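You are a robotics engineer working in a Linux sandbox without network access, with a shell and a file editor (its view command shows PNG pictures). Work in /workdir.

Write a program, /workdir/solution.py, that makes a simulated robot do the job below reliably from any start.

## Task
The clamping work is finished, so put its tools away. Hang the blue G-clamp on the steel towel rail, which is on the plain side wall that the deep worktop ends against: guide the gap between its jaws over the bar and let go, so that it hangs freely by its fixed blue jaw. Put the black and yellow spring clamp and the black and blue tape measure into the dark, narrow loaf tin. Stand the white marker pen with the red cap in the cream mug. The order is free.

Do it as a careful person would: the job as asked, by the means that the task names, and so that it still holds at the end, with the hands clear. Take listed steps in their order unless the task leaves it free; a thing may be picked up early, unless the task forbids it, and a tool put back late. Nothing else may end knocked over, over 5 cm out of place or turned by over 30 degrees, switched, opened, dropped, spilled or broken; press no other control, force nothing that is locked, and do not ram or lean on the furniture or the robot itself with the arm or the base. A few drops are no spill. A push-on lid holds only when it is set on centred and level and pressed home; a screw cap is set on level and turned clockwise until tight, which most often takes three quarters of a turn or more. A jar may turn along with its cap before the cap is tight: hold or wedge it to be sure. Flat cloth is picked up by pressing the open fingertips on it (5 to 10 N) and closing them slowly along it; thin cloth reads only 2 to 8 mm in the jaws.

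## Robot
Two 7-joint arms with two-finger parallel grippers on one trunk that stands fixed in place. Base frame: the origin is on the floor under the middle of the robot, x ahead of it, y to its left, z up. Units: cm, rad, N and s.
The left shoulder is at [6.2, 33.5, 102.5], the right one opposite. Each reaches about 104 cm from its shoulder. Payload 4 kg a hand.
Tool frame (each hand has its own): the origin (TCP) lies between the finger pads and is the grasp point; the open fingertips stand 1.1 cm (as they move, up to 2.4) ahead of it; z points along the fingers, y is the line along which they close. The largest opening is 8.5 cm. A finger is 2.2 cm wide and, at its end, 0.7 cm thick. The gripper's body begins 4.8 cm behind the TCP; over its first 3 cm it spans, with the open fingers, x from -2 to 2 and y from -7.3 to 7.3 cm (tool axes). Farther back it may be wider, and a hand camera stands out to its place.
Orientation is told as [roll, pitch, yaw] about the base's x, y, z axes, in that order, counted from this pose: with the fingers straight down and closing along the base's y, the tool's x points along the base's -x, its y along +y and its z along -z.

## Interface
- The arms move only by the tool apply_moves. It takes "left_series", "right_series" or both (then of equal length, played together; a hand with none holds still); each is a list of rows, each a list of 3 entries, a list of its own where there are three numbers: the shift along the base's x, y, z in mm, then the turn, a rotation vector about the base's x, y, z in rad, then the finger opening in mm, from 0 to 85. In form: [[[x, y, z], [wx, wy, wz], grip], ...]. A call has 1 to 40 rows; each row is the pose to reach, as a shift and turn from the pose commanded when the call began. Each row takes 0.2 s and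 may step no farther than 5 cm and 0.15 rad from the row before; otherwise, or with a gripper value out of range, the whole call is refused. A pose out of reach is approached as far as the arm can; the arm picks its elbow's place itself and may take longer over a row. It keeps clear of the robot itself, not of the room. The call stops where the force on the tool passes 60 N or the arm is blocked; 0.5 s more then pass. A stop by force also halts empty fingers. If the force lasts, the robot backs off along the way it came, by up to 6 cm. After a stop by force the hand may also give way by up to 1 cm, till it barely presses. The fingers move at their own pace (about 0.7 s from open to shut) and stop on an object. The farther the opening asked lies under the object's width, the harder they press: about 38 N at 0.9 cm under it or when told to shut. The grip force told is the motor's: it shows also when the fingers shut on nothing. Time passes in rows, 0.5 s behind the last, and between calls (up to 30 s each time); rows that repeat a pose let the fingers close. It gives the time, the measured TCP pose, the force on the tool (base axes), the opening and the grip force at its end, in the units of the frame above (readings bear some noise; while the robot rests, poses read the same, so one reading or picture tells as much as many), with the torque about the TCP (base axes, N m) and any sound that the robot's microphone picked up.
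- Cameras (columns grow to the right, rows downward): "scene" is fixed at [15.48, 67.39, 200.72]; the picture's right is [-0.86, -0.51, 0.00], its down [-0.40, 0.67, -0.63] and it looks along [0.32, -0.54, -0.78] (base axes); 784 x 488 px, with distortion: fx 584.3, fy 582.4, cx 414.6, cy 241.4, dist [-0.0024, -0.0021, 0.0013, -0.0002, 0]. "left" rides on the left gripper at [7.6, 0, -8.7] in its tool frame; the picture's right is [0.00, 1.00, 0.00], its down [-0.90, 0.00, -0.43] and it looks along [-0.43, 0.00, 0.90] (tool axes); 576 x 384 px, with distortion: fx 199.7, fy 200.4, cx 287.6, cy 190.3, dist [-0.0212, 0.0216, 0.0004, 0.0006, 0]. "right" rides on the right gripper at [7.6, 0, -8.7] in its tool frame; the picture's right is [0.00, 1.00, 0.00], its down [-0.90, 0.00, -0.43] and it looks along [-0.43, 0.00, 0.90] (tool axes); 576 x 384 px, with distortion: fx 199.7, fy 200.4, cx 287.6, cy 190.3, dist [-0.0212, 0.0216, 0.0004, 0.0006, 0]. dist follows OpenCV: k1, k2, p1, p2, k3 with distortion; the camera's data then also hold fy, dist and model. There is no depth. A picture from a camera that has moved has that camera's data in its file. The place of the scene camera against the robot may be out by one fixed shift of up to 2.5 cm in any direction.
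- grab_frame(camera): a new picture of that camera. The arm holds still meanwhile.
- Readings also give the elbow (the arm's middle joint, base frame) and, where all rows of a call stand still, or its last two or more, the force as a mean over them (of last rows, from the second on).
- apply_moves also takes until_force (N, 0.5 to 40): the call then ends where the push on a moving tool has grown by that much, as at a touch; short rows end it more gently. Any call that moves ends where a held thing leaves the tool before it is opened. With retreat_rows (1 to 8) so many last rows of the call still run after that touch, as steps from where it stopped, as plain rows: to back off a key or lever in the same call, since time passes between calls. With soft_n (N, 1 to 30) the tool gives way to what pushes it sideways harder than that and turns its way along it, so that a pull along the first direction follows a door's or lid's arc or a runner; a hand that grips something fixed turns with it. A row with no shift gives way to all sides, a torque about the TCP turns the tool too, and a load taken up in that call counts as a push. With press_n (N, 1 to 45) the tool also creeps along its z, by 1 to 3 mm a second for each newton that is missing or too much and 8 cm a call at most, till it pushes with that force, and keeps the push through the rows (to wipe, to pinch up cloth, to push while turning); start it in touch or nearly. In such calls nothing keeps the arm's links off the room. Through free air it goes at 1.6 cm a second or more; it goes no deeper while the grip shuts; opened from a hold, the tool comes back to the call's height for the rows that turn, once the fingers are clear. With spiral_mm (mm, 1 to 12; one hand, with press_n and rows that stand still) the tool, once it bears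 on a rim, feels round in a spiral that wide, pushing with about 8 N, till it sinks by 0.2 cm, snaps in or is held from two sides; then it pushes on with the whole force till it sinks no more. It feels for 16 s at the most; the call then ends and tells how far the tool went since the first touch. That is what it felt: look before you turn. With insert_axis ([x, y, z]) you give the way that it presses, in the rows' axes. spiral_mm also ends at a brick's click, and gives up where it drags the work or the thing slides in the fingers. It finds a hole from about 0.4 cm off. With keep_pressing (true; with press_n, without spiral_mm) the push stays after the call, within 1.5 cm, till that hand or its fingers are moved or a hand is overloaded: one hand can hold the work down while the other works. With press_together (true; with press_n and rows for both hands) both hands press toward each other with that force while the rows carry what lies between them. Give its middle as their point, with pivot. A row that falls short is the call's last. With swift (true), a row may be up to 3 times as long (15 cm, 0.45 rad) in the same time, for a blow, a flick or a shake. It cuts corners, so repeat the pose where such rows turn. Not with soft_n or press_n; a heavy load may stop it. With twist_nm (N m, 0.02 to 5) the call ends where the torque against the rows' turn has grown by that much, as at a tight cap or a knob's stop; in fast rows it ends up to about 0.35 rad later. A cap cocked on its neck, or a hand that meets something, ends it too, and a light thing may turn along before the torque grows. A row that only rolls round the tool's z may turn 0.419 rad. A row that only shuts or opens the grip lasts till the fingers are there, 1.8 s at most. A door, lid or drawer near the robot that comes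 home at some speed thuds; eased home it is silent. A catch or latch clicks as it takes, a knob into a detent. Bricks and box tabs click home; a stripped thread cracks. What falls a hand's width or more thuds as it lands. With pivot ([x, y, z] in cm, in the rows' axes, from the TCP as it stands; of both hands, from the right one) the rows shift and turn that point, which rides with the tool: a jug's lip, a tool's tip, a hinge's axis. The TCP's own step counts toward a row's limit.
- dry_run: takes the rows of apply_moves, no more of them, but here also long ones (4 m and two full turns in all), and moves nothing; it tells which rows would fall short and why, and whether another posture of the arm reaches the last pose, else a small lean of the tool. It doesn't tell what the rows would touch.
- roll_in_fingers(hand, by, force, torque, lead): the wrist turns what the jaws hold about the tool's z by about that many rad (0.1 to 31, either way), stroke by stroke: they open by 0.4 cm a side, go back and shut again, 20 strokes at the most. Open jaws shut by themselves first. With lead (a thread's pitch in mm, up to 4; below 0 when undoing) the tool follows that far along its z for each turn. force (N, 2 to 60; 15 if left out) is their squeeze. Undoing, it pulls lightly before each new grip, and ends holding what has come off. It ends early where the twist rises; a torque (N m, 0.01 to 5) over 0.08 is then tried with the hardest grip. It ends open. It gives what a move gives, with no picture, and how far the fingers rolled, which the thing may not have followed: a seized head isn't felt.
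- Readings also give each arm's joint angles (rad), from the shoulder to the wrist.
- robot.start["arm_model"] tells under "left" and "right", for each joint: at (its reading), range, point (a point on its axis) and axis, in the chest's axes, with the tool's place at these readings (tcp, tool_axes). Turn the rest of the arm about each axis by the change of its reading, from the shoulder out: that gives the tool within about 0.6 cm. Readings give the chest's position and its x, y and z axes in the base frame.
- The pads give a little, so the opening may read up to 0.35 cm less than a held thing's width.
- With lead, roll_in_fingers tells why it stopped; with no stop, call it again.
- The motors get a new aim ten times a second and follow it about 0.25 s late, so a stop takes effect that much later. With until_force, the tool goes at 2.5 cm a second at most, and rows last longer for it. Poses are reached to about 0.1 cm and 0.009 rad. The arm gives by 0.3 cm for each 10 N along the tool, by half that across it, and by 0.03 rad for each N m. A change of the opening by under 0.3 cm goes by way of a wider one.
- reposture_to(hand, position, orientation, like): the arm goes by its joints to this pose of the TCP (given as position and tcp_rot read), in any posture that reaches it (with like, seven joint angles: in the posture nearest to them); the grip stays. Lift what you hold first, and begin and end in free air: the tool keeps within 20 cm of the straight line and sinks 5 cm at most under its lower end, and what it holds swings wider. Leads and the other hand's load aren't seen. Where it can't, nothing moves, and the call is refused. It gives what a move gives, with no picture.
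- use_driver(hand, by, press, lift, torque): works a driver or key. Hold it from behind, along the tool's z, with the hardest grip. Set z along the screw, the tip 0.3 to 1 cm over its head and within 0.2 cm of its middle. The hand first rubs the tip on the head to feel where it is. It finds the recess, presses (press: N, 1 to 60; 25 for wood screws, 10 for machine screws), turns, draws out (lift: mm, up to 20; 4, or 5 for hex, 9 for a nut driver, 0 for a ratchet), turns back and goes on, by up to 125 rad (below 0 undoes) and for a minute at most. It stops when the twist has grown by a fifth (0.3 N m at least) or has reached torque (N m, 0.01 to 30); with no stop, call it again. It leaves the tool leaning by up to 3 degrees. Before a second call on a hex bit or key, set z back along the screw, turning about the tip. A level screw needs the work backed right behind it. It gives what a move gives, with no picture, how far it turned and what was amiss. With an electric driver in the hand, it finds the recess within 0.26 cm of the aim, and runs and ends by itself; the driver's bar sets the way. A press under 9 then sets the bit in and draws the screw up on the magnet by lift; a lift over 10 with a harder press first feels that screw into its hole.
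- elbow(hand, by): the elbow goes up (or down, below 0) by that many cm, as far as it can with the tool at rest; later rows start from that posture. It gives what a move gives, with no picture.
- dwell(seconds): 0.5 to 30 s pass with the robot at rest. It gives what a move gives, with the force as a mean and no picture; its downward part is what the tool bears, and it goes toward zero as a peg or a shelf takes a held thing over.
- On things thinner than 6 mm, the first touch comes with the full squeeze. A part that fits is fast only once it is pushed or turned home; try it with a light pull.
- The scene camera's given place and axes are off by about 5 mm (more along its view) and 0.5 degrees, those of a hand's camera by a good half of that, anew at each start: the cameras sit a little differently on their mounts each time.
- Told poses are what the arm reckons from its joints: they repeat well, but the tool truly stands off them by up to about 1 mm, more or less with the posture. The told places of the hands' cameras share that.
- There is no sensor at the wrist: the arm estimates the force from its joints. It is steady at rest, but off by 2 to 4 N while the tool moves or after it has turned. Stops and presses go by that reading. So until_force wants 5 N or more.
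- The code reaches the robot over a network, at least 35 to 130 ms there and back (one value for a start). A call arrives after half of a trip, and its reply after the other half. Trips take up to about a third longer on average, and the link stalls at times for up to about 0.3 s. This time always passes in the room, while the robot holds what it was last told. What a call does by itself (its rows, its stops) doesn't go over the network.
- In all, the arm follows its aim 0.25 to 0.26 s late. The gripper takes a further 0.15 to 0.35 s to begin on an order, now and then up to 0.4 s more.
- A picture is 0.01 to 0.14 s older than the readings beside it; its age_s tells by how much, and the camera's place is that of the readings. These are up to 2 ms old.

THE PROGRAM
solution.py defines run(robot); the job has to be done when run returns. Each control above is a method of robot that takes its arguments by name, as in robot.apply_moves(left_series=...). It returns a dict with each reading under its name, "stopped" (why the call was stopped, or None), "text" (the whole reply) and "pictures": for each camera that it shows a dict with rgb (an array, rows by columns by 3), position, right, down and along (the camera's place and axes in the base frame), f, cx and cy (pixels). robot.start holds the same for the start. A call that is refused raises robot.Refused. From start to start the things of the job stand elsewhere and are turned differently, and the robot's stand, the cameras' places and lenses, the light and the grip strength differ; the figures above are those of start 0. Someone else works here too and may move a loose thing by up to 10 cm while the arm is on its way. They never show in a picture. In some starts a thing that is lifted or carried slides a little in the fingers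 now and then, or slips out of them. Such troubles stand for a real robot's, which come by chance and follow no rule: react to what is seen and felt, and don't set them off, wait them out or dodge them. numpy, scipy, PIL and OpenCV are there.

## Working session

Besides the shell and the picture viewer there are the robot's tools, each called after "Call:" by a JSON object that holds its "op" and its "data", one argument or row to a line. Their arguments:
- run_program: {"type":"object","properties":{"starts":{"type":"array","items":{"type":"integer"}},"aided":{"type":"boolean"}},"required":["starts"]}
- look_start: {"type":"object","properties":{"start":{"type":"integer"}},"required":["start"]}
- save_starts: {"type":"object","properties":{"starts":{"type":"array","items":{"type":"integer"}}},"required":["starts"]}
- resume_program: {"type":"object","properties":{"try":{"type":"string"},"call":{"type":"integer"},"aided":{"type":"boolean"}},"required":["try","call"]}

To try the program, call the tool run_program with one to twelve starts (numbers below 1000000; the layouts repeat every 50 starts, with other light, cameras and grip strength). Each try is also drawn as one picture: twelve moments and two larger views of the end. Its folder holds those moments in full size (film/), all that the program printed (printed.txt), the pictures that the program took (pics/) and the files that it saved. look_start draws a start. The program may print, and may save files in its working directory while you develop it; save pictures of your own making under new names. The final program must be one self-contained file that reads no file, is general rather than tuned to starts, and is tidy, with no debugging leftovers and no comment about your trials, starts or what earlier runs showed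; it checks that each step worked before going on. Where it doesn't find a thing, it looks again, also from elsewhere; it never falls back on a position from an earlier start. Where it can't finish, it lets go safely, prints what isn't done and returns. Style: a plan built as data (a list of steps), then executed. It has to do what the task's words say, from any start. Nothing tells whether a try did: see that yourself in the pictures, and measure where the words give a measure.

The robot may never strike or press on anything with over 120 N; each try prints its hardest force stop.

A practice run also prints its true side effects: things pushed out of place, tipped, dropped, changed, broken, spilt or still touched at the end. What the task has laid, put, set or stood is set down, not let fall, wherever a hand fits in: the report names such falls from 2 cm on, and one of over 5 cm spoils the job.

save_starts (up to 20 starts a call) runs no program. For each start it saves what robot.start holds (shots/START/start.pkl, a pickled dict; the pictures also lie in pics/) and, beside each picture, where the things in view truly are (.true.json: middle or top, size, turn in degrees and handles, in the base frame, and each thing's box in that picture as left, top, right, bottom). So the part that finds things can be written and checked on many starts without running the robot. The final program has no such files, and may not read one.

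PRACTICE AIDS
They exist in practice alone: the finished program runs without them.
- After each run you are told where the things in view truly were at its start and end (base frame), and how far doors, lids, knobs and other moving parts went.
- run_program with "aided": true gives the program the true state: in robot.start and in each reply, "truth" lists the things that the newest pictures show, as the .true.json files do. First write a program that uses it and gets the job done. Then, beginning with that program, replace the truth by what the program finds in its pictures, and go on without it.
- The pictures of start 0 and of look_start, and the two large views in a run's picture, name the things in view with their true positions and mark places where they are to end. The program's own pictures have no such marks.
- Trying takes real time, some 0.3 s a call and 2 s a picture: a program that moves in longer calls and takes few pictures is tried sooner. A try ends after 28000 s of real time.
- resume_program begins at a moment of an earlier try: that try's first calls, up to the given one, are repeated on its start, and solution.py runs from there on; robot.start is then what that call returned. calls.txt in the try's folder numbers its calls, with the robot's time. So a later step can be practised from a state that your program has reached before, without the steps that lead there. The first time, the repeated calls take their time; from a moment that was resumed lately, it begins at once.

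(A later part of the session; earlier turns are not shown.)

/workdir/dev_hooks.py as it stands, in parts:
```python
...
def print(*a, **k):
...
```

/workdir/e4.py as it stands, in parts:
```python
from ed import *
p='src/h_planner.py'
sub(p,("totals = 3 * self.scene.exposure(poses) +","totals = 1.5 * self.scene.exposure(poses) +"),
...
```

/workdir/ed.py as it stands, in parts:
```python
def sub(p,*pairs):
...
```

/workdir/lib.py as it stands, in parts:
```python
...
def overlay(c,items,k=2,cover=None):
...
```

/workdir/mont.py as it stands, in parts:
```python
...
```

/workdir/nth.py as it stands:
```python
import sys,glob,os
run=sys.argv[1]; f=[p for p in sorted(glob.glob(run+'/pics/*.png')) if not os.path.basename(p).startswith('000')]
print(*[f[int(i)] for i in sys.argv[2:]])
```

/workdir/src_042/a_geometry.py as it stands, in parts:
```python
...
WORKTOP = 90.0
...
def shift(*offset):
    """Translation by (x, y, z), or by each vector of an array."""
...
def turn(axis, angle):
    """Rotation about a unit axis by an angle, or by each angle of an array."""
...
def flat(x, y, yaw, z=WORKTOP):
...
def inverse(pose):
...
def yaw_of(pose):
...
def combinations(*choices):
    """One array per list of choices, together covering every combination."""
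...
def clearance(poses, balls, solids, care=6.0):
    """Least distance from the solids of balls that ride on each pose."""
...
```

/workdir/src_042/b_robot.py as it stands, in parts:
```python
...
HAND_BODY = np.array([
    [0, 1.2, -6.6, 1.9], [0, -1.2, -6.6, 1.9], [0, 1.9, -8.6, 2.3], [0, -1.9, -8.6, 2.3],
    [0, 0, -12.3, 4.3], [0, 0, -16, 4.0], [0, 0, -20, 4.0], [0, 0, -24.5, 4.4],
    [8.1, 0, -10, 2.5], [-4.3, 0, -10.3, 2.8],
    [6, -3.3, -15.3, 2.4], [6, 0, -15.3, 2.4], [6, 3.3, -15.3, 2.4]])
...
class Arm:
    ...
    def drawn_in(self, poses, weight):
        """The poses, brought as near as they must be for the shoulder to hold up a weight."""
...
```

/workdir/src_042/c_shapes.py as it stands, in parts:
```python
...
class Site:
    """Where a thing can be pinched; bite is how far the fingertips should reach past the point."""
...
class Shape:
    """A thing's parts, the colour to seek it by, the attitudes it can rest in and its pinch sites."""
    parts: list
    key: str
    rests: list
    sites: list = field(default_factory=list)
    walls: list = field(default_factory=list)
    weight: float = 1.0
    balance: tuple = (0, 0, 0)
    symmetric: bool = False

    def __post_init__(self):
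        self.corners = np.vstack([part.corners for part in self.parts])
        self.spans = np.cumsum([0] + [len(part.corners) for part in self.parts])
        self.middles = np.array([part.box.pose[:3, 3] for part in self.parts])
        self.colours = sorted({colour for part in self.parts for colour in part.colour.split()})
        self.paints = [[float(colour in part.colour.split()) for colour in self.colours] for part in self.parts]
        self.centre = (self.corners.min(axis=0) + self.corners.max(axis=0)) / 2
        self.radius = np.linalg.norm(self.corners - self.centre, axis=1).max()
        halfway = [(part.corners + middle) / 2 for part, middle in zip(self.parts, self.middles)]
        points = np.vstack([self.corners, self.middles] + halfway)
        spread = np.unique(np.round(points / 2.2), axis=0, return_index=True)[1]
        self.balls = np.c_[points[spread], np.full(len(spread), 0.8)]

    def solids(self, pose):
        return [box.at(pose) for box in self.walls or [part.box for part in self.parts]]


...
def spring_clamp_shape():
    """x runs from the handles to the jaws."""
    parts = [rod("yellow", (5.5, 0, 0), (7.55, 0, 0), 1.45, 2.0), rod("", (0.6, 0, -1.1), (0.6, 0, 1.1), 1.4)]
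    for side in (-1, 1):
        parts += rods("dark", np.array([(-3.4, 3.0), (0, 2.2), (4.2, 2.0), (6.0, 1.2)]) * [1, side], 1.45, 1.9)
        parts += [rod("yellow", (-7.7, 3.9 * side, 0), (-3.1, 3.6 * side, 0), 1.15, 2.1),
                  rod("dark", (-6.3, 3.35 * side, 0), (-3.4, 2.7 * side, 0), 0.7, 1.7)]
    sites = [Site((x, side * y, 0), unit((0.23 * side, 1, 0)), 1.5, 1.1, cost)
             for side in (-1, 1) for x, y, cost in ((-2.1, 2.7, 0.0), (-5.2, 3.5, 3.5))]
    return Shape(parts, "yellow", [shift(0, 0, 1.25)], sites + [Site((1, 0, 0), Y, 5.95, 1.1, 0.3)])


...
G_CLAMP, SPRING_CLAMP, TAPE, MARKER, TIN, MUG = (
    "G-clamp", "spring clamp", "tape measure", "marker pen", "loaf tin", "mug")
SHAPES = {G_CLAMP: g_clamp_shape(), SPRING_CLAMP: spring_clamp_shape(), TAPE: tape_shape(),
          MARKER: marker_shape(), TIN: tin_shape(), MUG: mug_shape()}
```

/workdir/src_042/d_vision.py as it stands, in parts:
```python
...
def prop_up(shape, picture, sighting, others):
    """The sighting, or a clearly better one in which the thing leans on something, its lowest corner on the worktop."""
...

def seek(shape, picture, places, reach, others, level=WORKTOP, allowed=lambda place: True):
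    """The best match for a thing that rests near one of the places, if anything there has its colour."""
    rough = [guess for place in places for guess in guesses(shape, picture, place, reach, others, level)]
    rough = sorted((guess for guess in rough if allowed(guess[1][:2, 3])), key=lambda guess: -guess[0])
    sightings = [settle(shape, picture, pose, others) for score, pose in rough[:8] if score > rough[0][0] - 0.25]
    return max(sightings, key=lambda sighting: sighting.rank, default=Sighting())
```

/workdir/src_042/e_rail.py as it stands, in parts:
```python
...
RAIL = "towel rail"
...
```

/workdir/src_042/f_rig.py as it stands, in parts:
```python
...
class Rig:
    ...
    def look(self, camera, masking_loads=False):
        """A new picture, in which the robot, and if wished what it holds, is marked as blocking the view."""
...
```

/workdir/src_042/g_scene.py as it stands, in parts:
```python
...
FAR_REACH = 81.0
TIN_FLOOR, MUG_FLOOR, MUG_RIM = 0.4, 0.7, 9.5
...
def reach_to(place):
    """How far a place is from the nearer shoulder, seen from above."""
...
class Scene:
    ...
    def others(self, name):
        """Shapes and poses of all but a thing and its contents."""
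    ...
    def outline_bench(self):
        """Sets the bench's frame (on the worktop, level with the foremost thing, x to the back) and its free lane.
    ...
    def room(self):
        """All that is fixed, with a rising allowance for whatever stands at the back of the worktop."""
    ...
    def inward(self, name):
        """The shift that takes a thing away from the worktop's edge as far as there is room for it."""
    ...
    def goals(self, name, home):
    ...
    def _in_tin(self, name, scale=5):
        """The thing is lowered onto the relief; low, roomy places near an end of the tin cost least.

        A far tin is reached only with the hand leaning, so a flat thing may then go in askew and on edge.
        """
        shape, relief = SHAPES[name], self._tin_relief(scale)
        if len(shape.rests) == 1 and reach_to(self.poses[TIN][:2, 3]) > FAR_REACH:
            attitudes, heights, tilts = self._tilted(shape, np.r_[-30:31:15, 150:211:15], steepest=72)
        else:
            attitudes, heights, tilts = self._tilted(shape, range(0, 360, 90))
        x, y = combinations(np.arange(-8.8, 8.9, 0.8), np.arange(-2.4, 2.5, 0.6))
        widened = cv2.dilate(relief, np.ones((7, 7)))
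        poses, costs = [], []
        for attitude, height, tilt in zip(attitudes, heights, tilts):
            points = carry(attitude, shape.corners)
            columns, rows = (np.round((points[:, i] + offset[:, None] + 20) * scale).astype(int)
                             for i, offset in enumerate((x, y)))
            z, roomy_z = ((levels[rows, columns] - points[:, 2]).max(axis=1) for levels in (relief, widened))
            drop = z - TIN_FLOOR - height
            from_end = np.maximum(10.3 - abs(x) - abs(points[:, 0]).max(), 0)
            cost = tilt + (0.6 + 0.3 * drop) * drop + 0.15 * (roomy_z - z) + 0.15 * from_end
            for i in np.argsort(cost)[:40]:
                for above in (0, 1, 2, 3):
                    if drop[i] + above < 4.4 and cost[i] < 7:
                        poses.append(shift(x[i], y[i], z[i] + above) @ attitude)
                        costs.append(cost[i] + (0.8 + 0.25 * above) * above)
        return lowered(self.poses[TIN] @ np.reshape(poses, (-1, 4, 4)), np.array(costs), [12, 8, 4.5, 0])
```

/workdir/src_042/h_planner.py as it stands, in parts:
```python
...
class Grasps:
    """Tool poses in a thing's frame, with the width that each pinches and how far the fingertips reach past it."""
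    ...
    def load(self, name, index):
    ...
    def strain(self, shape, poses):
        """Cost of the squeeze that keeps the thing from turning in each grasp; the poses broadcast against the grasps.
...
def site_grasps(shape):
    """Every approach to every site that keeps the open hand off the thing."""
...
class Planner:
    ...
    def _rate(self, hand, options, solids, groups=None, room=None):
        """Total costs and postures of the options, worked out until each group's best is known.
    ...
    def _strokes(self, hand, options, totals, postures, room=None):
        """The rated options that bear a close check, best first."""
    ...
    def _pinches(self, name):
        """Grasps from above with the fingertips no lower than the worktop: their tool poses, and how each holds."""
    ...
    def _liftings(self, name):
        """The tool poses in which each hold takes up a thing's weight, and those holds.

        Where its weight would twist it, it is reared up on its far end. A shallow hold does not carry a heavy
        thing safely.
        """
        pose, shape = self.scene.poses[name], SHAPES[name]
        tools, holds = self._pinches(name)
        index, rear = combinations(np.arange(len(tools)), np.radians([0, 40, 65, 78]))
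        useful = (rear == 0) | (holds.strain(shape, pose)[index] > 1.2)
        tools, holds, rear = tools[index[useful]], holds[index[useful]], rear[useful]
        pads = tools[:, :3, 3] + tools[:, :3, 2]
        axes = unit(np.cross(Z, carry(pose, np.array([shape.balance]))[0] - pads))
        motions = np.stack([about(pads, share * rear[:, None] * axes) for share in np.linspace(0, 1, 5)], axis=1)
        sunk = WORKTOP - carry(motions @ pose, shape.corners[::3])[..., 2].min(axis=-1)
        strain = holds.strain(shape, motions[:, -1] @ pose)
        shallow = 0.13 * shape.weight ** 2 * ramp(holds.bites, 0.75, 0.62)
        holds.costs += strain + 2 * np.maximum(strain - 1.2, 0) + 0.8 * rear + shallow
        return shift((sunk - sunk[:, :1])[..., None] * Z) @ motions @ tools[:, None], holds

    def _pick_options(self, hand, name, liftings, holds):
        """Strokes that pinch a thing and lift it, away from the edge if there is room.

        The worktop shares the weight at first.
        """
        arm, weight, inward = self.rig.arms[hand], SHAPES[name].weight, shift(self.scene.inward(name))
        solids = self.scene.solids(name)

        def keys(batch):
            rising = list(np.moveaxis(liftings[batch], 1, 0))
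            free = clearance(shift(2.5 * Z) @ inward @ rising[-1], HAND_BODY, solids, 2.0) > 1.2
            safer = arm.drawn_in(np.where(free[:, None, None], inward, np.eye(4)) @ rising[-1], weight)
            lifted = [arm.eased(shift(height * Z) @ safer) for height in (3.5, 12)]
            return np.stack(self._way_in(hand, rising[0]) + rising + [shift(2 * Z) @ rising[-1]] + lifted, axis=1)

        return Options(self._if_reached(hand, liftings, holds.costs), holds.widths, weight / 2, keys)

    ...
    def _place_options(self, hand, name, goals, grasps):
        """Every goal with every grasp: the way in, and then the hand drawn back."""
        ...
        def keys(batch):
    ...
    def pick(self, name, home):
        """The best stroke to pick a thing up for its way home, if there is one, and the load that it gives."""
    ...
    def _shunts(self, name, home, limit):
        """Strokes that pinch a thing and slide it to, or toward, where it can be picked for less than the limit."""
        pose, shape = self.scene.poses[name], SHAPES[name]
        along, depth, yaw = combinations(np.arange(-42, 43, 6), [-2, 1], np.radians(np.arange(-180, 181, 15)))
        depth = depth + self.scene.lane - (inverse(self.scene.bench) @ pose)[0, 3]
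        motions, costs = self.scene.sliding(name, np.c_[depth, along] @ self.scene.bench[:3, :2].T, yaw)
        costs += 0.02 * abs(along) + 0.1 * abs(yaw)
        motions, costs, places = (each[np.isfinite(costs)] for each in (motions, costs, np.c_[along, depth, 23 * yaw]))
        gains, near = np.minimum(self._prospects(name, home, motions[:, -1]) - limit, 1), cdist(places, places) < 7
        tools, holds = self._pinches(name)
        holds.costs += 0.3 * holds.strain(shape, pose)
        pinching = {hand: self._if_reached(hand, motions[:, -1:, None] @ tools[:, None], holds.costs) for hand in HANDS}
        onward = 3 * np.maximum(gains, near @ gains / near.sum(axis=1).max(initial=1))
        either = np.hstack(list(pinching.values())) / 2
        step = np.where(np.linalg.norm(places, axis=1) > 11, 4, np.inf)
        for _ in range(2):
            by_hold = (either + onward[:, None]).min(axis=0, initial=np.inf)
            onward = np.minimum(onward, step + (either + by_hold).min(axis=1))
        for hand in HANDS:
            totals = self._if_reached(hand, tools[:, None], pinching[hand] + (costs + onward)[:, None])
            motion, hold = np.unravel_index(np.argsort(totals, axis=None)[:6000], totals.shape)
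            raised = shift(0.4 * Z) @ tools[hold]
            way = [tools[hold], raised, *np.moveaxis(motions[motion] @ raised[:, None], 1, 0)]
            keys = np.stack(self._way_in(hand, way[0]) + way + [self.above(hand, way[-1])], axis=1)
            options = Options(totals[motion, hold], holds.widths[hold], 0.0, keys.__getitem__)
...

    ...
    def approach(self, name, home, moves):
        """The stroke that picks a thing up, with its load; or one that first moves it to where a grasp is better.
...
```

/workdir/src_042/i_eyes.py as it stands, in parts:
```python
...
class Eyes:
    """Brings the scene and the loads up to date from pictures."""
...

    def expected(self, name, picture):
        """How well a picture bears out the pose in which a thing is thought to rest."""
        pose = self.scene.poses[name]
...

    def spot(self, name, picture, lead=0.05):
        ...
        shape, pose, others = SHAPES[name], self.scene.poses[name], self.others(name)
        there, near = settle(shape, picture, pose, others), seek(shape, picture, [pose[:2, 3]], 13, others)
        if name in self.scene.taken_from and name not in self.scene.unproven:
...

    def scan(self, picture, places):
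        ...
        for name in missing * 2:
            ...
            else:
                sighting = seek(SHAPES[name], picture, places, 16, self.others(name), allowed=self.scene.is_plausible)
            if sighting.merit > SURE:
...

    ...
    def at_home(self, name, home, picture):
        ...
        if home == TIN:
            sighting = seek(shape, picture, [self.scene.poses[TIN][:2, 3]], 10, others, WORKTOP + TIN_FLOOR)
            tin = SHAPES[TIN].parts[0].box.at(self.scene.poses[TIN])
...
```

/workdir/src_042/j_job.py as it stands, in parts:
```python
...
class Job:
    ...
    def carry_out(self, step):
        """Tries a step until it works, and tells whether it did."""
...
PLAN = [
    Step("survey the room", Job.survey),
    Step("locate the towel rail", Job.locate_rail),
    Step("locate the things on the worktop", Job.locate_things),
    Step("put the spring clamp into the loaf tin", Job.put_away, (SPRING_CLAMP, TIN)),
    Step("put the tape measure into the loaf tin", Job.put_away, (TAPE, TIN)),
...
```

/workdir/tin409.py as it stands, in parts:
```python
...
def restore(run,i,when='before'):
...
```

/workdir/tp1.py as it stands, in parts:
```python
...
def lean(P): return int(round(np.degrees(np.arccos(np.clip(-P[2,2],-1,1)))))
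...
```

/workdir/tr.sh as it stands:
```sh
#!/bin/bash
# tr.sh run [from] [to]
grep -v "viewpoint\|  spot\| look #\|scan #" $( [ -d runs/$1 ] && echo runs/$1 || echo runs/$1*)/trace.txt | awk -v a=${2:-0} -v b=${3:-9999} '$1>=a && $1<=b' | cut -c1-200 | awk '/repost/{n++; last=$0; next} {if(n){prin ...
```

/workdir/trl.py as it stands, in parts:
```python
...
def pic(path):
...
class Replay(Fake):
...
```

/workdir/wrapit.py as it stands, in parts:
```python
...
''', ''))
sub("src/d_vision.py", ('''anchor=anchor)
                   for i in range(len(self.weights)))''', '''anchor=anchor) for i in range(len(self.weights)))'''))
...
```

View /workdir/view/a.png

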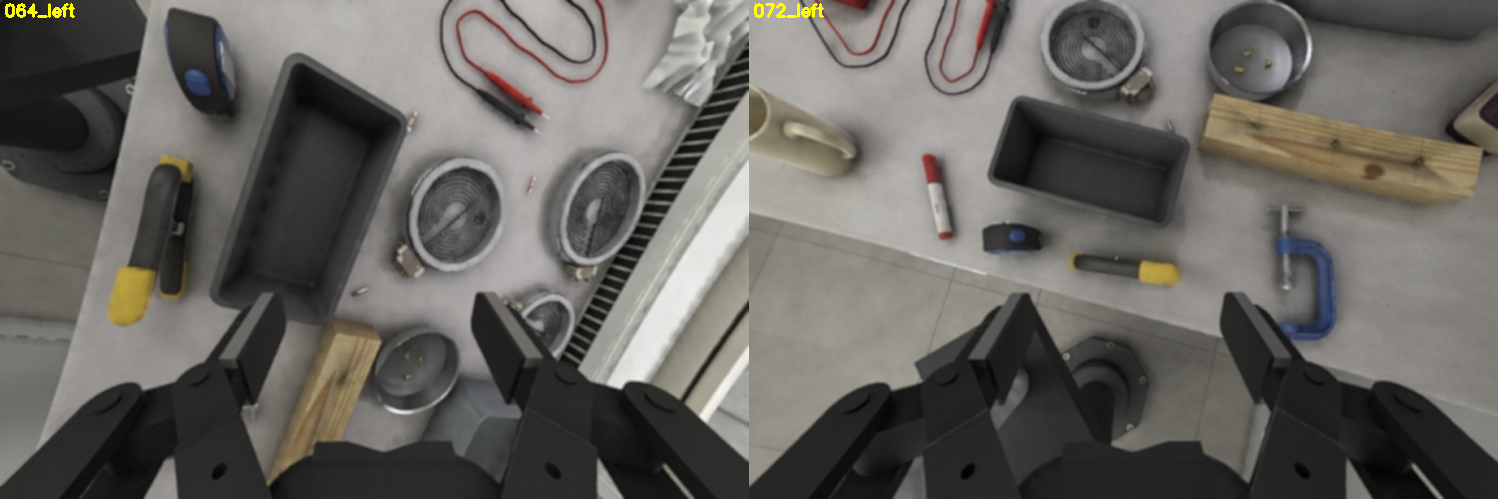

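```bash
cd /workdir && cat > p17.py <<'EOF'
from ed import *
sub('src/c_shapes.py',
('''    """A thing's parts, the colour to seek it by, the attitudes it can rest in and its pinch sites."""
    parts: list
    key: str
    rests: list
    sites: list = field(default_factory=list)
''','''    """A thing's parts, the colour to seek it by, the attitudes it can rest in and its pinch sites.

    perches are attitudes in which it may stay after a fall.
    """
    parts: list
    key: str
    rests: list
    sites: list = field(default_factory=list)
    perches: list = field(default_factory=list)
'''),
('''    return Shape(parts, "yellow", [shift(0, 0, 1.25)], sites + [Site((1, 0, 0), Y, 5.95, 1.1, 0.3)])
''','''    sites += [Site((1, 0, 0), Y, 5.95, 1.1, 0.3)] + [Site((-1, y, 0), Z, 1.9, 1.0, 3.0) for y in (-2.4, 2.4)]
    on_edge = shift(0, 0, 3.3) @ turn(Y, 0.15) @ turn(X, np.pi / 2)
    return Shape(parts, "yellow", [shift(0, 0, 1.25)], sites, [on_edge])
'''))
sub('src/i_eyes.py',
('''    def expected(self, name, picture):
''','''    def seek(self, name, picture, places, reach, **options):
        """Seeks a thing near the places; once it has been handled, it may also stand on edge."""
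        shape = SHAPES[name]
        if name in self.scene.taken_from:
            shape = replace(shape, rests=shape.rests + shape.perches)
        return best_match(shape, picture, places, reach, self.others(name), **options)

    def expected(self, name, picture):
'''),
('''seek(shape, picture, [pose[:2, 3]], 13, others)''','''self.seek(name, picture, [pose[:2, 3]], 13)'''),
('''seek(SHAPES[name], picture, places, 16, self.others(name), allowed=self.scene.is_plausible)''','''self.seek(name, picture, places, 16, allowed=self.scene.is_plausible)'''),
('''seek(shape, picture, [self.scene.poses[TIN][:2, 3]], 10, others, WORKTOP + TIN_FLOOR)''','''self.seek(name, picture, [self.scene.poses[TIN][:2, 3]], 10, level=WORKTOP + TIN_FLOOR)'''))
sub('src/d_vision.py',('def seek(shape, picture','def best_match(shape, picture'))
sub('src/g_scene.py',('if len(shape.rests) == 1 and reach_to','if shape.perches and reach_to'))
sub('src/h_planner.py',
('''        pose, shape = self.scene.poses[name], SHAPES[name]
        along, depth, yaw = combinations(''','''        pose, shape = self.scene.poses[name], SHAPES[name]
        tools, holds = self._pinches(name)
        if not len(tools):
            return
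        along, depth, yaw = combinations('''),
('''        tools, holds = self._pinches(name)
        holds.costs += 0.3 * holds.strain(shape, pose)
''','''        holds.costs += 0.3 * holds.strain(shape, pose)
'''),
('''        """Strokes that pinch a thing and lift it, away from the edge if there is room.
''','''        """Strokes that pinch a thing and lift it, as far away from the edge as there is room.
'''),
('''        arm, weight, inward = self.rig.arms[hand], SHAPES[name].weight, shift(self.scene.inward(name))
''','''        arm, weight, inward = self.rig.arms[hand], SHAPES[name].weight, self.scene.inward(name)
'''),
('''            free = clearance(shift(2.5 * Z) @ inward @ rising[-1], HAND_BODY, solids, 2.0) > 1.2
            safer = arm.drawn_in(np.where(free[:, None, None], inward, np.eye(4)) @ rising[-1], weight)
''','''            stages = shift(np.linspace(0.25, 1, 4)[:, None] * inward + 2.5 * Z) @ rising[-1][:, None]
            share = np.cumprod(clearance(stages, HAND_BODY, solids, 2.0) > 1.2, axis=1).mean(axis=1)
            safer = arm.drawn_in(shift(share[:, None] * inward) @ rising[-1], weight)
'''))
EOF
python p17.py; grep -n "seek\b" src/*.py dev_hooks.py | head -20; grep -n "^from\|^import" src/a_geometry.py
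cat > t407.py <<'EOF'
from tin409 import *
from trl import pic
import cv2
run='runs/042_start407'
recs=pickle.load(open(run+'/recs.pkl','rb'))
for i,r in enumerate(recs[:22]): print(i,{k:(v if isinstance(v,(str,int,float,bool,list)) and len(str(v))<60 else '.') for k,v in r.items()})
EOF
python t407.py
```

```text
src/c_shapes.py:52:    """A thing's parts, the colour to seek it by, the attitudes it can rest in and its pinch sites.
src/i_eyes.py:23:    def seek(self, name, picture, places, reach, **options):
src/i_eyes.py:38:        there, near = settle(shape, picture, pose, others), self.seek(name, picture, [pose[:2, 3]], 13)
src/i_eyes.py:52:                sighting = self.seek(name, picture, places, 16, allowed=self.scene.is_plausible)
src/i_eyes.py:150:            sighting = self.seek(name, picture, [self.scene.poses[TIN][:2, 3]], 10, level=WORKTOP + TIN_FLOOR)
5:from near by with the hands' cameras. Grasps, places and ways are chosen from a model of the arms and the room. PLAN,
10:from dataclasses import dataclass, field, replace
11:from itertools import islice
13:import cv2
14:import numpy as np
15:from scipy.optimize import minimize
16:from scipy.sparse.csgraph import dijkstra
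17:from scipy.spatial.distance import cdist
18:from scipy.spatial.transform import Rotation
0 {'camera': 'scene', 'before': '.', 'options': '.', 'truth': '.', 'after': '.'}
1 {'camera': 'scene', 'before': '.', 'options': '.', 'truth': '.', 'after': '.'}
2 {'camera': 'left', 'before': '.', 'options': '.', 'truth': '.', 'after': '.'}
3 {'camera': 'left', 'before': '.', 'options': '.', 'truth': '.', 'after': '.'}
4 {'camera': 'right', 'before': '.', 'options': '.', 'truth': '.', 'after': '.'}
5 {'camera': 'left', 'before': '.', 'options': '.', 'truth': '.', 'after': '.'}
6 {'camera': 'left', 'before': '.', 'options': '.', 'truth': '.', 'after': '.'}
7 {'camera': 'left', 'before': '.', 'options': '.', 'truth': '.', 'after': '.'}
8 {'camera': 'left', 'before': '.', 'options': '.', 'truth': '.', 'after': '.'}
9 {'camera': 'left', 'before': '.', 'options': '.', 'truth': '.', 'after': '.'}
10 {'camera': 'left', 'before': '.', 'options': '.', 'truth': '.', 'after': '.'}
11 {'camera': 'left', 'before': '.', 'options': '.', 'truth': '.', 'after': '.'}
12 {'camera': 'left', 'before': '.', 'options': '.', 'truth': '.', 'after': '.'}
13 {'camera': 'scene', 'before': '.', 'options': '.', 'truth': '.', 'after': '.'}
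14 {'camera': 'left', 'before': '.', 'options': '.', 'truth': '.', 'after': '.'}
15 {'camera': 'left', 'before': '.', 'options': '.', 'truth': '.', 'after': '.'}
16 {'camera': 'left', 'before': '.', 'options': '.', 'truth': '.', 'after': '.'}
17 {'camera': 'left', 'before': '.', 'options': '.', 'truth': '.', 'after': '.'}
18 {'camera': 'left', 'before': '.', 'options': '.', 'truth': '.', 'after': '.'}
19 {'camera': 'left', 'before': '.', 'options': '.', 'truth': '.', 'after': '.'}
20 {'camera': 'right', 'before': '.', 'options': '.', 'truth': '.', 'after': '.'}
21 {'camera': 'left', 'before': '.', 'options': '.', 'truth': '.', 'after': '.'}
```

```bash
cd /workdir && sed -n 58,68p runs/042_start407/calls.txt; cat > t407.py <<'EOF'
from tin409 import *
from trl import pic, Replay
run='runs/042_start407'
rig,sc,pl,recs=restore(run,10)
rb=Replay(pickle.load(open(run+'/start.pkl','rb'))); rig.robot=rb
eyes=Eyes(rig,sc); sc.taken_from[SPRING_CLAMP]=sc.poses.pop(SPRING_CLAMP)
ims=[]
for i,f in ((11,'064_left'),(12,'067_left'),(13,'068_scene'),(14,'072_left')):
    rig.readings.update(recs[i]['before']['readings']); rb.next=pic(run+'/pics/'+f); p=rig.look(f[4:])
    t=time.time(); s=eyes.seek(SPRING_CLAMP,p,[sc.taken_from[SPRING_CLAMP][:2,3]],16); 
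    print(f,s.pose[:3,3],s.pose[2,:3],'yaw',np.degrees(yaw_of(s.pose)),'m%.2f v%.2f o%.2f'%(s.match,s.visible,s.outline),time.time()-t)
    s2=prop_up(SHAPES[SPRING_CLAMP],p,s,eyes.others(SPRING_CLAMP)); print('   prop',s2 is s)
    ims.append(overlay(rb.next,[(SPRING_CLAMP,s.pose,(0,255,0))],k=2)[:768,:1152])
cv2.imwrite('view/a.png',cv2.resize(np.vstack([np.hstack(ims[:2]),np.hstack(ims[2:])]),None,fx=0.7,fy=0.7,interpolation=cv2.INTER_AREA))
sc.poses[SPRING_CLAMP]=s.pose
t=time.time(); st,G=pl.approach(SPRING_CLAMP,TIN,0); print(st.hand,st.cost,st.width,lean(st.keys[2]),G and G.bite,st.keys[2],time.time()-t)
EOF
python t407.py
```

```text
58 178.8 s reposture_to
59 178.9 s grab_frame
60 184.7 s reposture_to
61 184.8 s grab_frame
62 190.5 s reposture_to
63 193.1 s reposture_to
64 193.1 s grab_frame
65 199.1 s reposture_to
66 201.1 s reposture_to
67 201.2 s grab_frame
68 208.0 s reposture_to
064_left [38.71 40.79 93.3 ] [-0.15  0.99  0.  ] yaw 142.57708871578637 m0.77 v1.00 o0.53 0.3404395580291748
   prop True
067_left [38.81 40.77 93.3 ] [-0.15  0.99  0.  ] yaw 144.3199004471498 m0.68 v0.60 o0.35 0.434253454208374
   prop True
068_scene [17.17 48.58 91.25] [0. 0. 1.] yaw 148.27859572198417 m0.00 v0.75 o0.26 0.4569661617279053
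   prop True
072_left [38.73 40.73 93.3 ] [-0.15  0.99  0.  ] yaw 141.51063781600016 m0.80 v1.00 o0.50 0.36420369148254395
   prop True
left -10.071885565773382 1.9 3 None [[ 0.78 -0.62  0.04 39.18]
 [-0.62 -0.78 -0.03 40.38]
 [ 0.05  0.   -1.   97.26]
 [ 0.    0.    0.    1.  ]] 18.759616136550903
```

View /workdir/view/a.png

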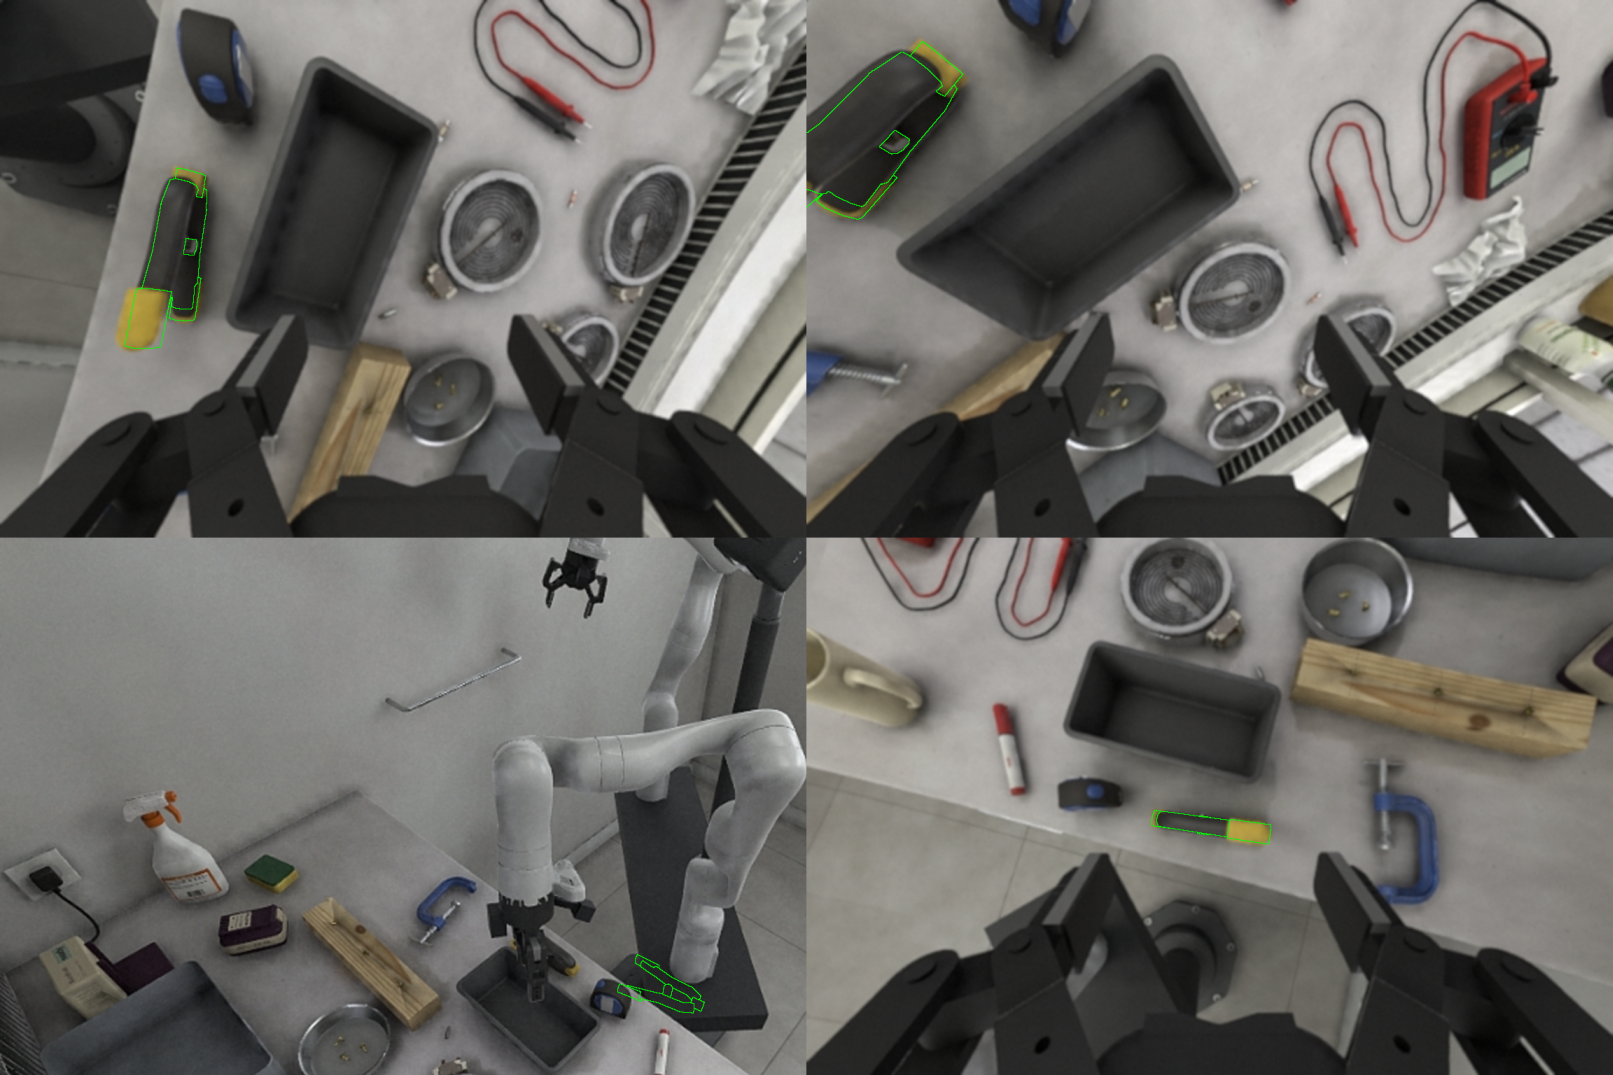

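```bash
cd /workdir && cat > t407b.py <<'EOF'
from tin409 import *
import builtins
run='runs/042_start407'
rig,sc,pl,recs=restore(run,10)
sc.taken_from[SPRING_CLAMP]=sc.poses.pop(SPRING_CLAMP)
sc.poses[SPRING_CLAMP]=flat(38.73,40.73,np.radians(141.5),WORKTOP)@SHAPES[SPRING_CLAMP].perches[0]
print(len(pl.site_grasps[SPRING_CLAMP].costs),(pl.site_grasps[SPRING_CLAMP].widths==1.9).sum())
for far in (81,0):
    globals()['FAR_REACH']=far; sc._in_tin.__func__.__globals__['FAR_REACH']=far
    t=time.time(); st,G=pl.pick(SPRING_CLAMP,TIN); print(far,st.hand,st.cost,st.width,lean(st.keys[2]),G and G.bite,time.time()-t)
    g=Grasps(*(np.array([e]) for e in (inverse(G.pose),1.9,G.bite,0.0)))
    o=pl._place_options(st.hand,SPRING_CLAMP,sc.goals(SPRING_CLAMP,TIN),g); s=next(pl._strokes(st.hand,o,*pl._rate(st.hand,o,sc.solids(SPRING_CLAMP))),None)
    if s: print('  direct',s.cost,lean(s.keys[3]),(inverse(sc.poses[TIN])@s.keys[3]@G.pose))
EOF
python t407b.py
```

```text
282 62
81 left 17.647450401847266 1.9 21 1.15000093022665 14.45435094833374
0 left 8.607381243974643 1.9 9 1.0846098735101635 16.494155883789062
  direct 4.702543786932412 19 [[ 0.94  0.25 -0.21  2.4 ]
 [-0.27  0.25 -0.93 -1.2 ]
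 [-0.18  0.94  0.3   3.88]
 [ 0.    0.    0.    1.  ]]
```

```bash
cd /workdir && cat > p18.py <<'EOF'
from ed import *
sub('src/g_scene.py',
('''        A far tin is reached only with the hand leaning, so a flat thing may then go in askew and on edge.
''','''        A flat thing may go in askew and on edge if it was found so, or if the hand must lean to reach the tin.
'''),
('''        if shape.perches and reach_to(self.poses[TIN][:2, 3]) > FAR_REACH:
''','''        on_edge = abs({**self.taken_from, **self.poses}[name][2, 2]) < 0.5
        if shape.perches and (on_edge or reach_to(self.poses[TIN][:2, 3]) > FAR_REACH):
'''))
EOF
python p18.py; cat > exp407.py <<'EOF'
def experiment(job):
    job.scene.doubted.discard(RAIL)
    job.scene.taken_from[SPRING_CLAMP] = job.scene.last_seen[SPRING_CLAMP] = flat(41.5, 41, 2.5, WORKTOP) @ SHAPES[SPRING_CLAMP].rests[0]
    job.scene.outline_bench()
    for step in PLAN[3:5] + PLAN[-1:]:
        job.carry_out(step)
EOF
python mkres.py 042_start407 11 before exp407.py; grep -n "grab_frame" runs/042_start407/calls.txt | head -14; grep -n "seek" dev_hooks.py
```

```text
CompletedProcess(args=['./build.sh', 'dev', '/tmp/res.py'], returncode=0, stdout='2716 solution.py\n', stderr='')
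1:1 0.7 s grab_frame
9:9 32.2 s grab_frame
12:12 36.5 s grab_frame
15:15 72.4 s grab_frame
17:17 75.7 s grab_frame
21:21 83.0 s grab_frame
24:24 87.3 s grab_frame
28:28 95.8 s grab_frame
31:31 102.4 s grab_frame
39:39 134.6 s grab_frame
42:42 140.9 s grab_frame
50:50 155.7 s grab_frame
52:52 159.9 s grab_frame
53:53 161.3 s grab_frame
```

Call:
{"op": "resume_program", "data": {
  "try": "042_start407",
  "call": 50
}}

```text
start 407: the program ran to its end; ended at 441 s after 106 calls; force stops 0; side effects: none; picture: runs/043_start407/film.png
truly, at the start (base frame, cm): spring clamp middle [38.3, 41.1, 91.2], turned 152.0 degrees; loaf tin middle [41.7, 55.9, 93.5], turned -45.0 degrees; tape measure middle [26.9, 52.3, 93.3], turned -26.0 degrees; marker pen middle [19.4, 64.8, 90.9], turned 76.0 degrees; g clamp middle [60.7, 27.2, 91.3], turned -121.0 degrees; towel rail top [58.3, -37.1, 110.7], turned -45.0 degrees
truly, at the end (base frame, cm): spring clamp middle [41.5, 51.4, 91.6], turned 136.0 degrees; loaf tin middle [41.8, 55.0, 93.5], turned -46.0 degrees; tape measure middle [37.7, 60.8, 93.7], turned 42.0 degrees; marker pen middle [19.4, 64.8, 90.9], turned 76.0 degrees; g clamp middle [60.7, 27.2, 91.3], turned -121.0 degrees; towel rail top [58.3, -37.1, 110.7], turned -45.0 degrees
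truly, parts that move: spare battery release button turns from 0 (shut) to 14 (open) degrees: -0 at the start, -0 to -0 on the way, -0 at the end; spray bottle trigger turns from 0 (shut) to 20 (open) degrees: -0 at the start, -0 to -0 on the way, -0 at the end; top tool drawer slides from 0 (shut) to 420 (open) mm: 0 at the start, 0 to 0 on the way, 0 at the end; second tool drawer slides from 0 (shut) to 420 (open) mm: 0 at the start, 0 to 0 on the way, 0 at the end
put the spring clamp into the loaf tin: the pictures do not show the spring clamp at the loaf tin
put the spring clamp into the loaf tin: the spring clamp left the fingers
sim time 441 pictures 32
```

```bash
cd /workdir; ./tr.sh 043_start407 2>/dev/null | head -90
```

```text
 155.7 1 ===== put the spring clamp into the loaf tin
 159.3 1 repost l (44.0 55.9 113.3 y117) w8.49/0 F [-0. -0. 1.] x1
 159.3 2 at_home #0l spring clamp False None (40.7 48.8 91.7 y0) m0.13 v0.59 o-0.11
 162.7 3 repost l (38.5 53.9 111.0 y134) w8.49/0 F [-1. 1. -0.] x1
 162.7 4 at_home #1l spring clamp False None (37.2 45.8 93.7 y84) m-0.06 v0.21 o-0.05
 171.6 9 repost l (46.8 40.8 120.2 y133) w8.49/0 F [-0. 1. -1.] x1
 171.6 28 best grasp spring clamp left c8.4 lean9 w1.9
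 171.6 28 PICK spring clamp left c8.4 lean9 w1.9 at[-1. 2.3 -0. ] z[ 0.31 -0.95 -0. ] y[ 0. -0. 1.] bite1.08
 193.5 28 repost l (39.4 40.4 109.2 y141) w8.49/0 F [-0. 0. -1.] x1
 197.0 30 mv l (39.3 40.4 109.2 y141) w3.93/0 F [-1. -0. -2.] 
 200.4 30 mv l (39.9 39.9 102.2 y141) w3.93/0 F [-1. 1. 1.] 
 200.4 30 confirm #5l spring clamp True
 204.5 30 mv l (39.3 40.4 97.2 y141) w3.93/0 F [ 2. -2. 1.] 
 206.1 30 mv l (39.3 40.4 97.2 y140) w2.16/20 F [ 2. -1. 1.] 
 208.7 30 mv l (41.5 42.5 100.7 y141) w2.16/20 F [ 2. -0. -1.] 
 210.5 30 mv l (41.5 42.4 109.3 y141) w2.16/20 F [ 2. 0. -1.] 
 210.5 31 fit_load #6l d0.81 at[-1.5 2.3 -0. ] z[ 0.38 -0.92 -0. ] y[-0. -0. 1.]
 210.5 32 PLACE loaf tin left c4.7 lean20 w2.2 (44.0 54.9 93.9 y119)
 210.5 33 HANDOVER None
 222.5 34 repost r (35.7 26.0 114.1 y127) w8.50/0 F [-1. -0. 2.] x5
 222.5 35 fit_load #7l #8r d0.73 at[-1.1 2. -0. ] z[ 0.34 -0.94 -0. ] y[-0. 0. 1.]
 222.5 35 confirm #7l #8r loaf tin True
 222.5 36 PLACE loaf tin left c4.0 lean19 w2.2 (44.0 54.9 93.9 y119)
 225.6 36 mv l (43.6 53.5 109.3 y125) w2.16/20 F [ 1. -2. -1.] 
 227.7 36 mv l (43.6 53.5 105.4 y125) w2.16/20 F [-1. 1. 0.] 
 229.7 36 mv l (43.6 53.6 101.9 y126) w2.16/21 F [ 1. 1. -0.] 
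 235.5 36 dwell after: stopped in row 26 (left hand): the force on the tool changed by as much as was asked; the commanded pose now lies on the row's line, as far along as the tool got
 236.9 36 mv l (43.5 53.5 97.4 y126) w2.16/20 F [-1. 0. -2.] 
 236.9 36 confirm #9l #10r loaf tin True
 238.8 36 mv l (43.5 53.5 97.4 y126) w4.20/0 F [-1. -1. -3.] 
 241.8 37 mv l (42.7 52.0 114.0 y125) w4.20/0 F [-0. -1. -1.] 
 243.4 37 mv l (42.7 52.0 114.0 y125) w8.50/0 F [ 0. -1. -0.] 
 245.9 37 repost l (45.0 49.9 114.7 y97) w8.50/0 F [-2. -2. -4.] x1
 245.9 39 at_home #11l spring clamp False (43.9 54.8 93.9 y118) (48.7 46.5 93.7 y-16) m0.36 v0.72 o0.03
 250.3 39 repost l (39.1 53.0 113.8 y135) w8.50/0 F [ 1. -1. -2.] x1
 250.3 40 at_home #12l spring clamp False (43.9 55.0 93.9 y118) (41.3 53.4 93.7 y105) m0.76 v0.62 o0.19
 250.3 40 !!!!! put the spring clamp into the loaf tin: the pictures do not show the spring clamp at the loaf tin
 253.9 41 repost l (45.5 52.5 112.9 y116) w8.50/0 F [-1. -0. -1.] x1
 253.9 42 at_home #13l spring clamp False None (44.2 55.0 93.7 y133) m0.42 v0.62 o0.02
 259.0 43 repost l (36.1 53.8 114.9 y116) w8.50/0 F [ 0. 0. -2.] x1
 259.0 44 at_home #14l spring clamp False None (46.3 57.2 91.7 y153) m0.31 v0.64 o0.04
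 275.0 54 repost l (46.8 50.9 113.5 y131) w8.50/0 F [ 0. 0. -1.] x3
 279.0 56 mv l (46.7 51.3 114.1 y127) w8.50/0 F [-1. -0. -1.] 
 279.0 79 best grasp spring clamp left c10.4 lean26 w1.9
 279.0 79 PICK spring clamp left c10.4 lean26 w1.9 at[-1. 2.3 -0. ] z[-0.31 -0.95 -0. ] y[-0. 0. -1.] bite1.16
 321.3 80 repost l (41.4 53.1 109.2 y-72) w8.50/0 F [-2. -0. -2.] x7
 321.3 99 best grasp spring clamp left c10.1 lean40 w1.9
 321.3 99 PICK spring clamp left c10.1 lean40 w1.9 at[-1. 2.3 -0. ] z[-0.5 -0.87 -0. ] y[-0. 0. -1.] bite0.93
 342.2 99 repost l (41.5 53.2 108.9 y-61) w8.50/0 F [-1. -2. -3.] x1
 346.1 102 mv l (41.5 53.2 108.9 y-61) w3.93/0 F [-2. -2. -3.] 
 350.2 102 mv l (41.5 56.6 100.7 y-62) w3.93/0 F [1. 1. 1.] 
 350.2 102 confirm #22l spring clamp True
 354.0 102 mv l (41.7 53.5 97.0 y-63) w3.93/0 F [-2. 1. -1.] 
 355.6 102 mv l (41.7 53.5 97.0 y-63) w1.59/20 F [-2. 1. -1.] 
 359.4 102 mv l (41.6 53.4 100.5 y-63) w2.01/0 F [-2. -0. 0.] 
 359.4 102 !!!!! put the spring clamp into the loaf tin: the spring clamp left the fingers
 361.2 102 mv l (41.7 53.4 108.9 y-63) w2.01/0 F [-2. -1. -0.] 
 363.0 102 mv l (41.7 53.4 108.9 y-63) w8.50/0 F [-1. -2. 0.] 
 366.3 103 repost l (36.7 56.3 113.4 y-11) w8.50/0 F [-2. -2. -2.] x1
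 366.3 105 at_home #23l spring clamp True (43.2 52.9 91.7 y135) (44.2 52.3 91.7 y-11) m0.41 v0.62 o0.02
 366.3 105 ===== True
 366.3 105 ===== put the tape measure into the loaf tin
 366.3 109 best grasp tape measure left c3.9 lean12 w3.5
 366.3 109 PICK tape measure left c3.9 lean12 w3.5 at[0.1 0. 1.1] z[ 0.21 0. -0.98] y[ 0. -1. 0.] bite1.59
 375.5 109 repost l (26.8 52.1 108.0 y-23) w8.50/0 F [-1. 0. -1.] x1
 378.0 110 mv l (26.8 52.1 107.9 y-23) w5.52/0 F [-1. -0. -1.] 
 381.5 110 mv l (25.9 52.7 100.8 y-24) w5.52/0 F [-2. -0. -2.] 
 381.5 110 confirm #25l tape measure True
 385.1 110 mv l (26.9 52.3 95.8 y-25) w5.52/0 F [ 0. -0. 1.] 
 387.1 110 mv l (26.9 52.3 95.9 y-25) w3.21/20 F [0. 0. 1.] 
 389.7 110 mv l (29.1 54.3 99.4 y-24) w3.21/20 F [ 0. -1. -2.] 
 391.5 110 mv l (29.0 54.3 107.9 y-24) w3.21/20 F [-0. -1. -2.] 
 391.5 111 fit_load #26l d0.57 at[ 0.1 -0. 0.6] z[ 0.21 -0. -0.98] y[-0. -1. -0.]
 391.5 112 PLACE loaf tin left c2.4 lean12 w3.2 (38.0 60.8 94.3 y43)
 404.9 113 repost r (43.7 27.9 105.9 y124) w8.50/0 F [-2. -1. 1.] x5
 404.9 113 fit_load #27l #28r d0.17 at[ 0.2 -0. 0.7] z[ 0.24 0. -0.97] y[-0. -1. -0.]
 404.9 114 confirm #27l #28r loaf tin True
 404.9 115 PLACE loaf tin left c1.1 lean12 w3.2 (38.0 60.8 94.3 y43)
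 407.9 115 mv l (38.4 60.6 108.4 y40) w3.21/20 F [ 2. -0. -4.] 
 410.1 115 mv l (38.4 60.6 104.4 y40) w3.21/20 F [-0. 1. -1.] 
 412.1 115 mv l (38.4 60.6 100.9 y41) w3.21/20 F [-1. 1. -4.] 
 417.3 115 dwell after: stopped in row 23 (left hand): the force on the tool changed by as much as was asked; the commanded pose now lies on the row's line, as far along as the tool got
 418.7 115 mv l (38.4 60.6 96.8 y41) w3.21/20 F [ 1. -1. -1.] 
 418.7 115 confirm #29l #30r loaf tin True
 420.6 115 mv l (38.4 60.6 96.8 y41) w5.28/0 F [ 0. -0. 2.] 
 423.6 115 mv l (38.8 59.5 113.3 y41) w5.28/0 F [ 1. -0. 0.] 
 425.2 115 mv l (38.8 59.5 113.2 y41) w8.50/0 F [ 2. -0. 0.] 
 427.6 116 repost l (37.1 50.5 114.9 y40) w8.50/0 F [ 3. -0. 1.] x1
 427.6 117 at_home #31l tape measure True (38.1 61.1 93.7 y39) (38.5 61.7 92.1 y32) m0.45 v0.62 o0.06
 427.6 117 ===== True
```

View /workdir/runs/043_start407/film.png

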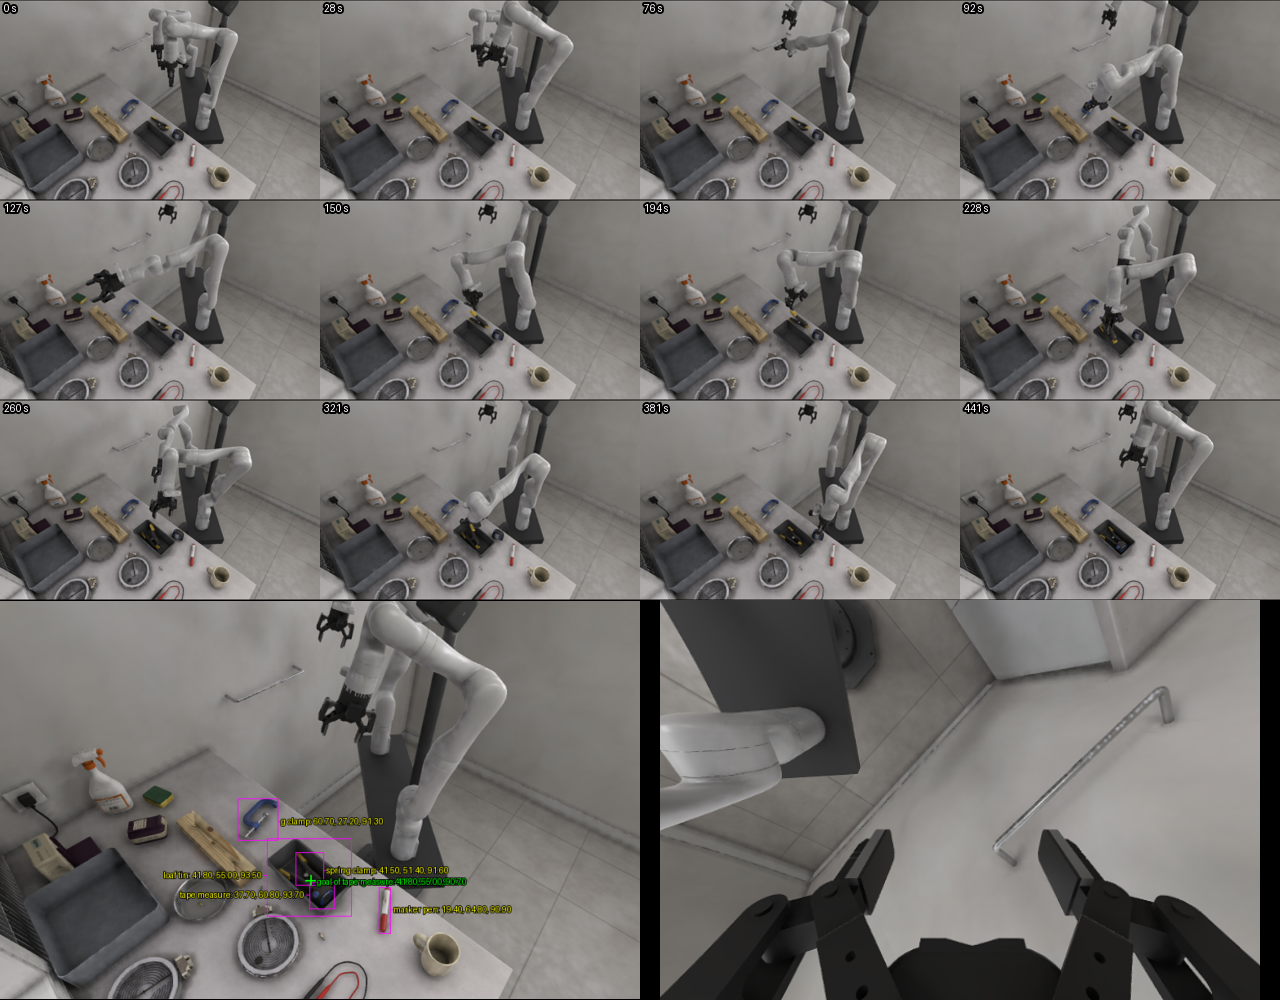

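```bash
cd /workdir && python mont.py view/a.png 2 1.3 $(python nth.py runs/043_start407 11 12 13 14); python nth.py runs/043_start407 11 12 13 14
```

```text
runs/043_start407/pics/102_right.png runs/043_start407/pics/108_left.png runs/043_start407/pics/110_left.png runs/043_start407/pics/112_left.png
```

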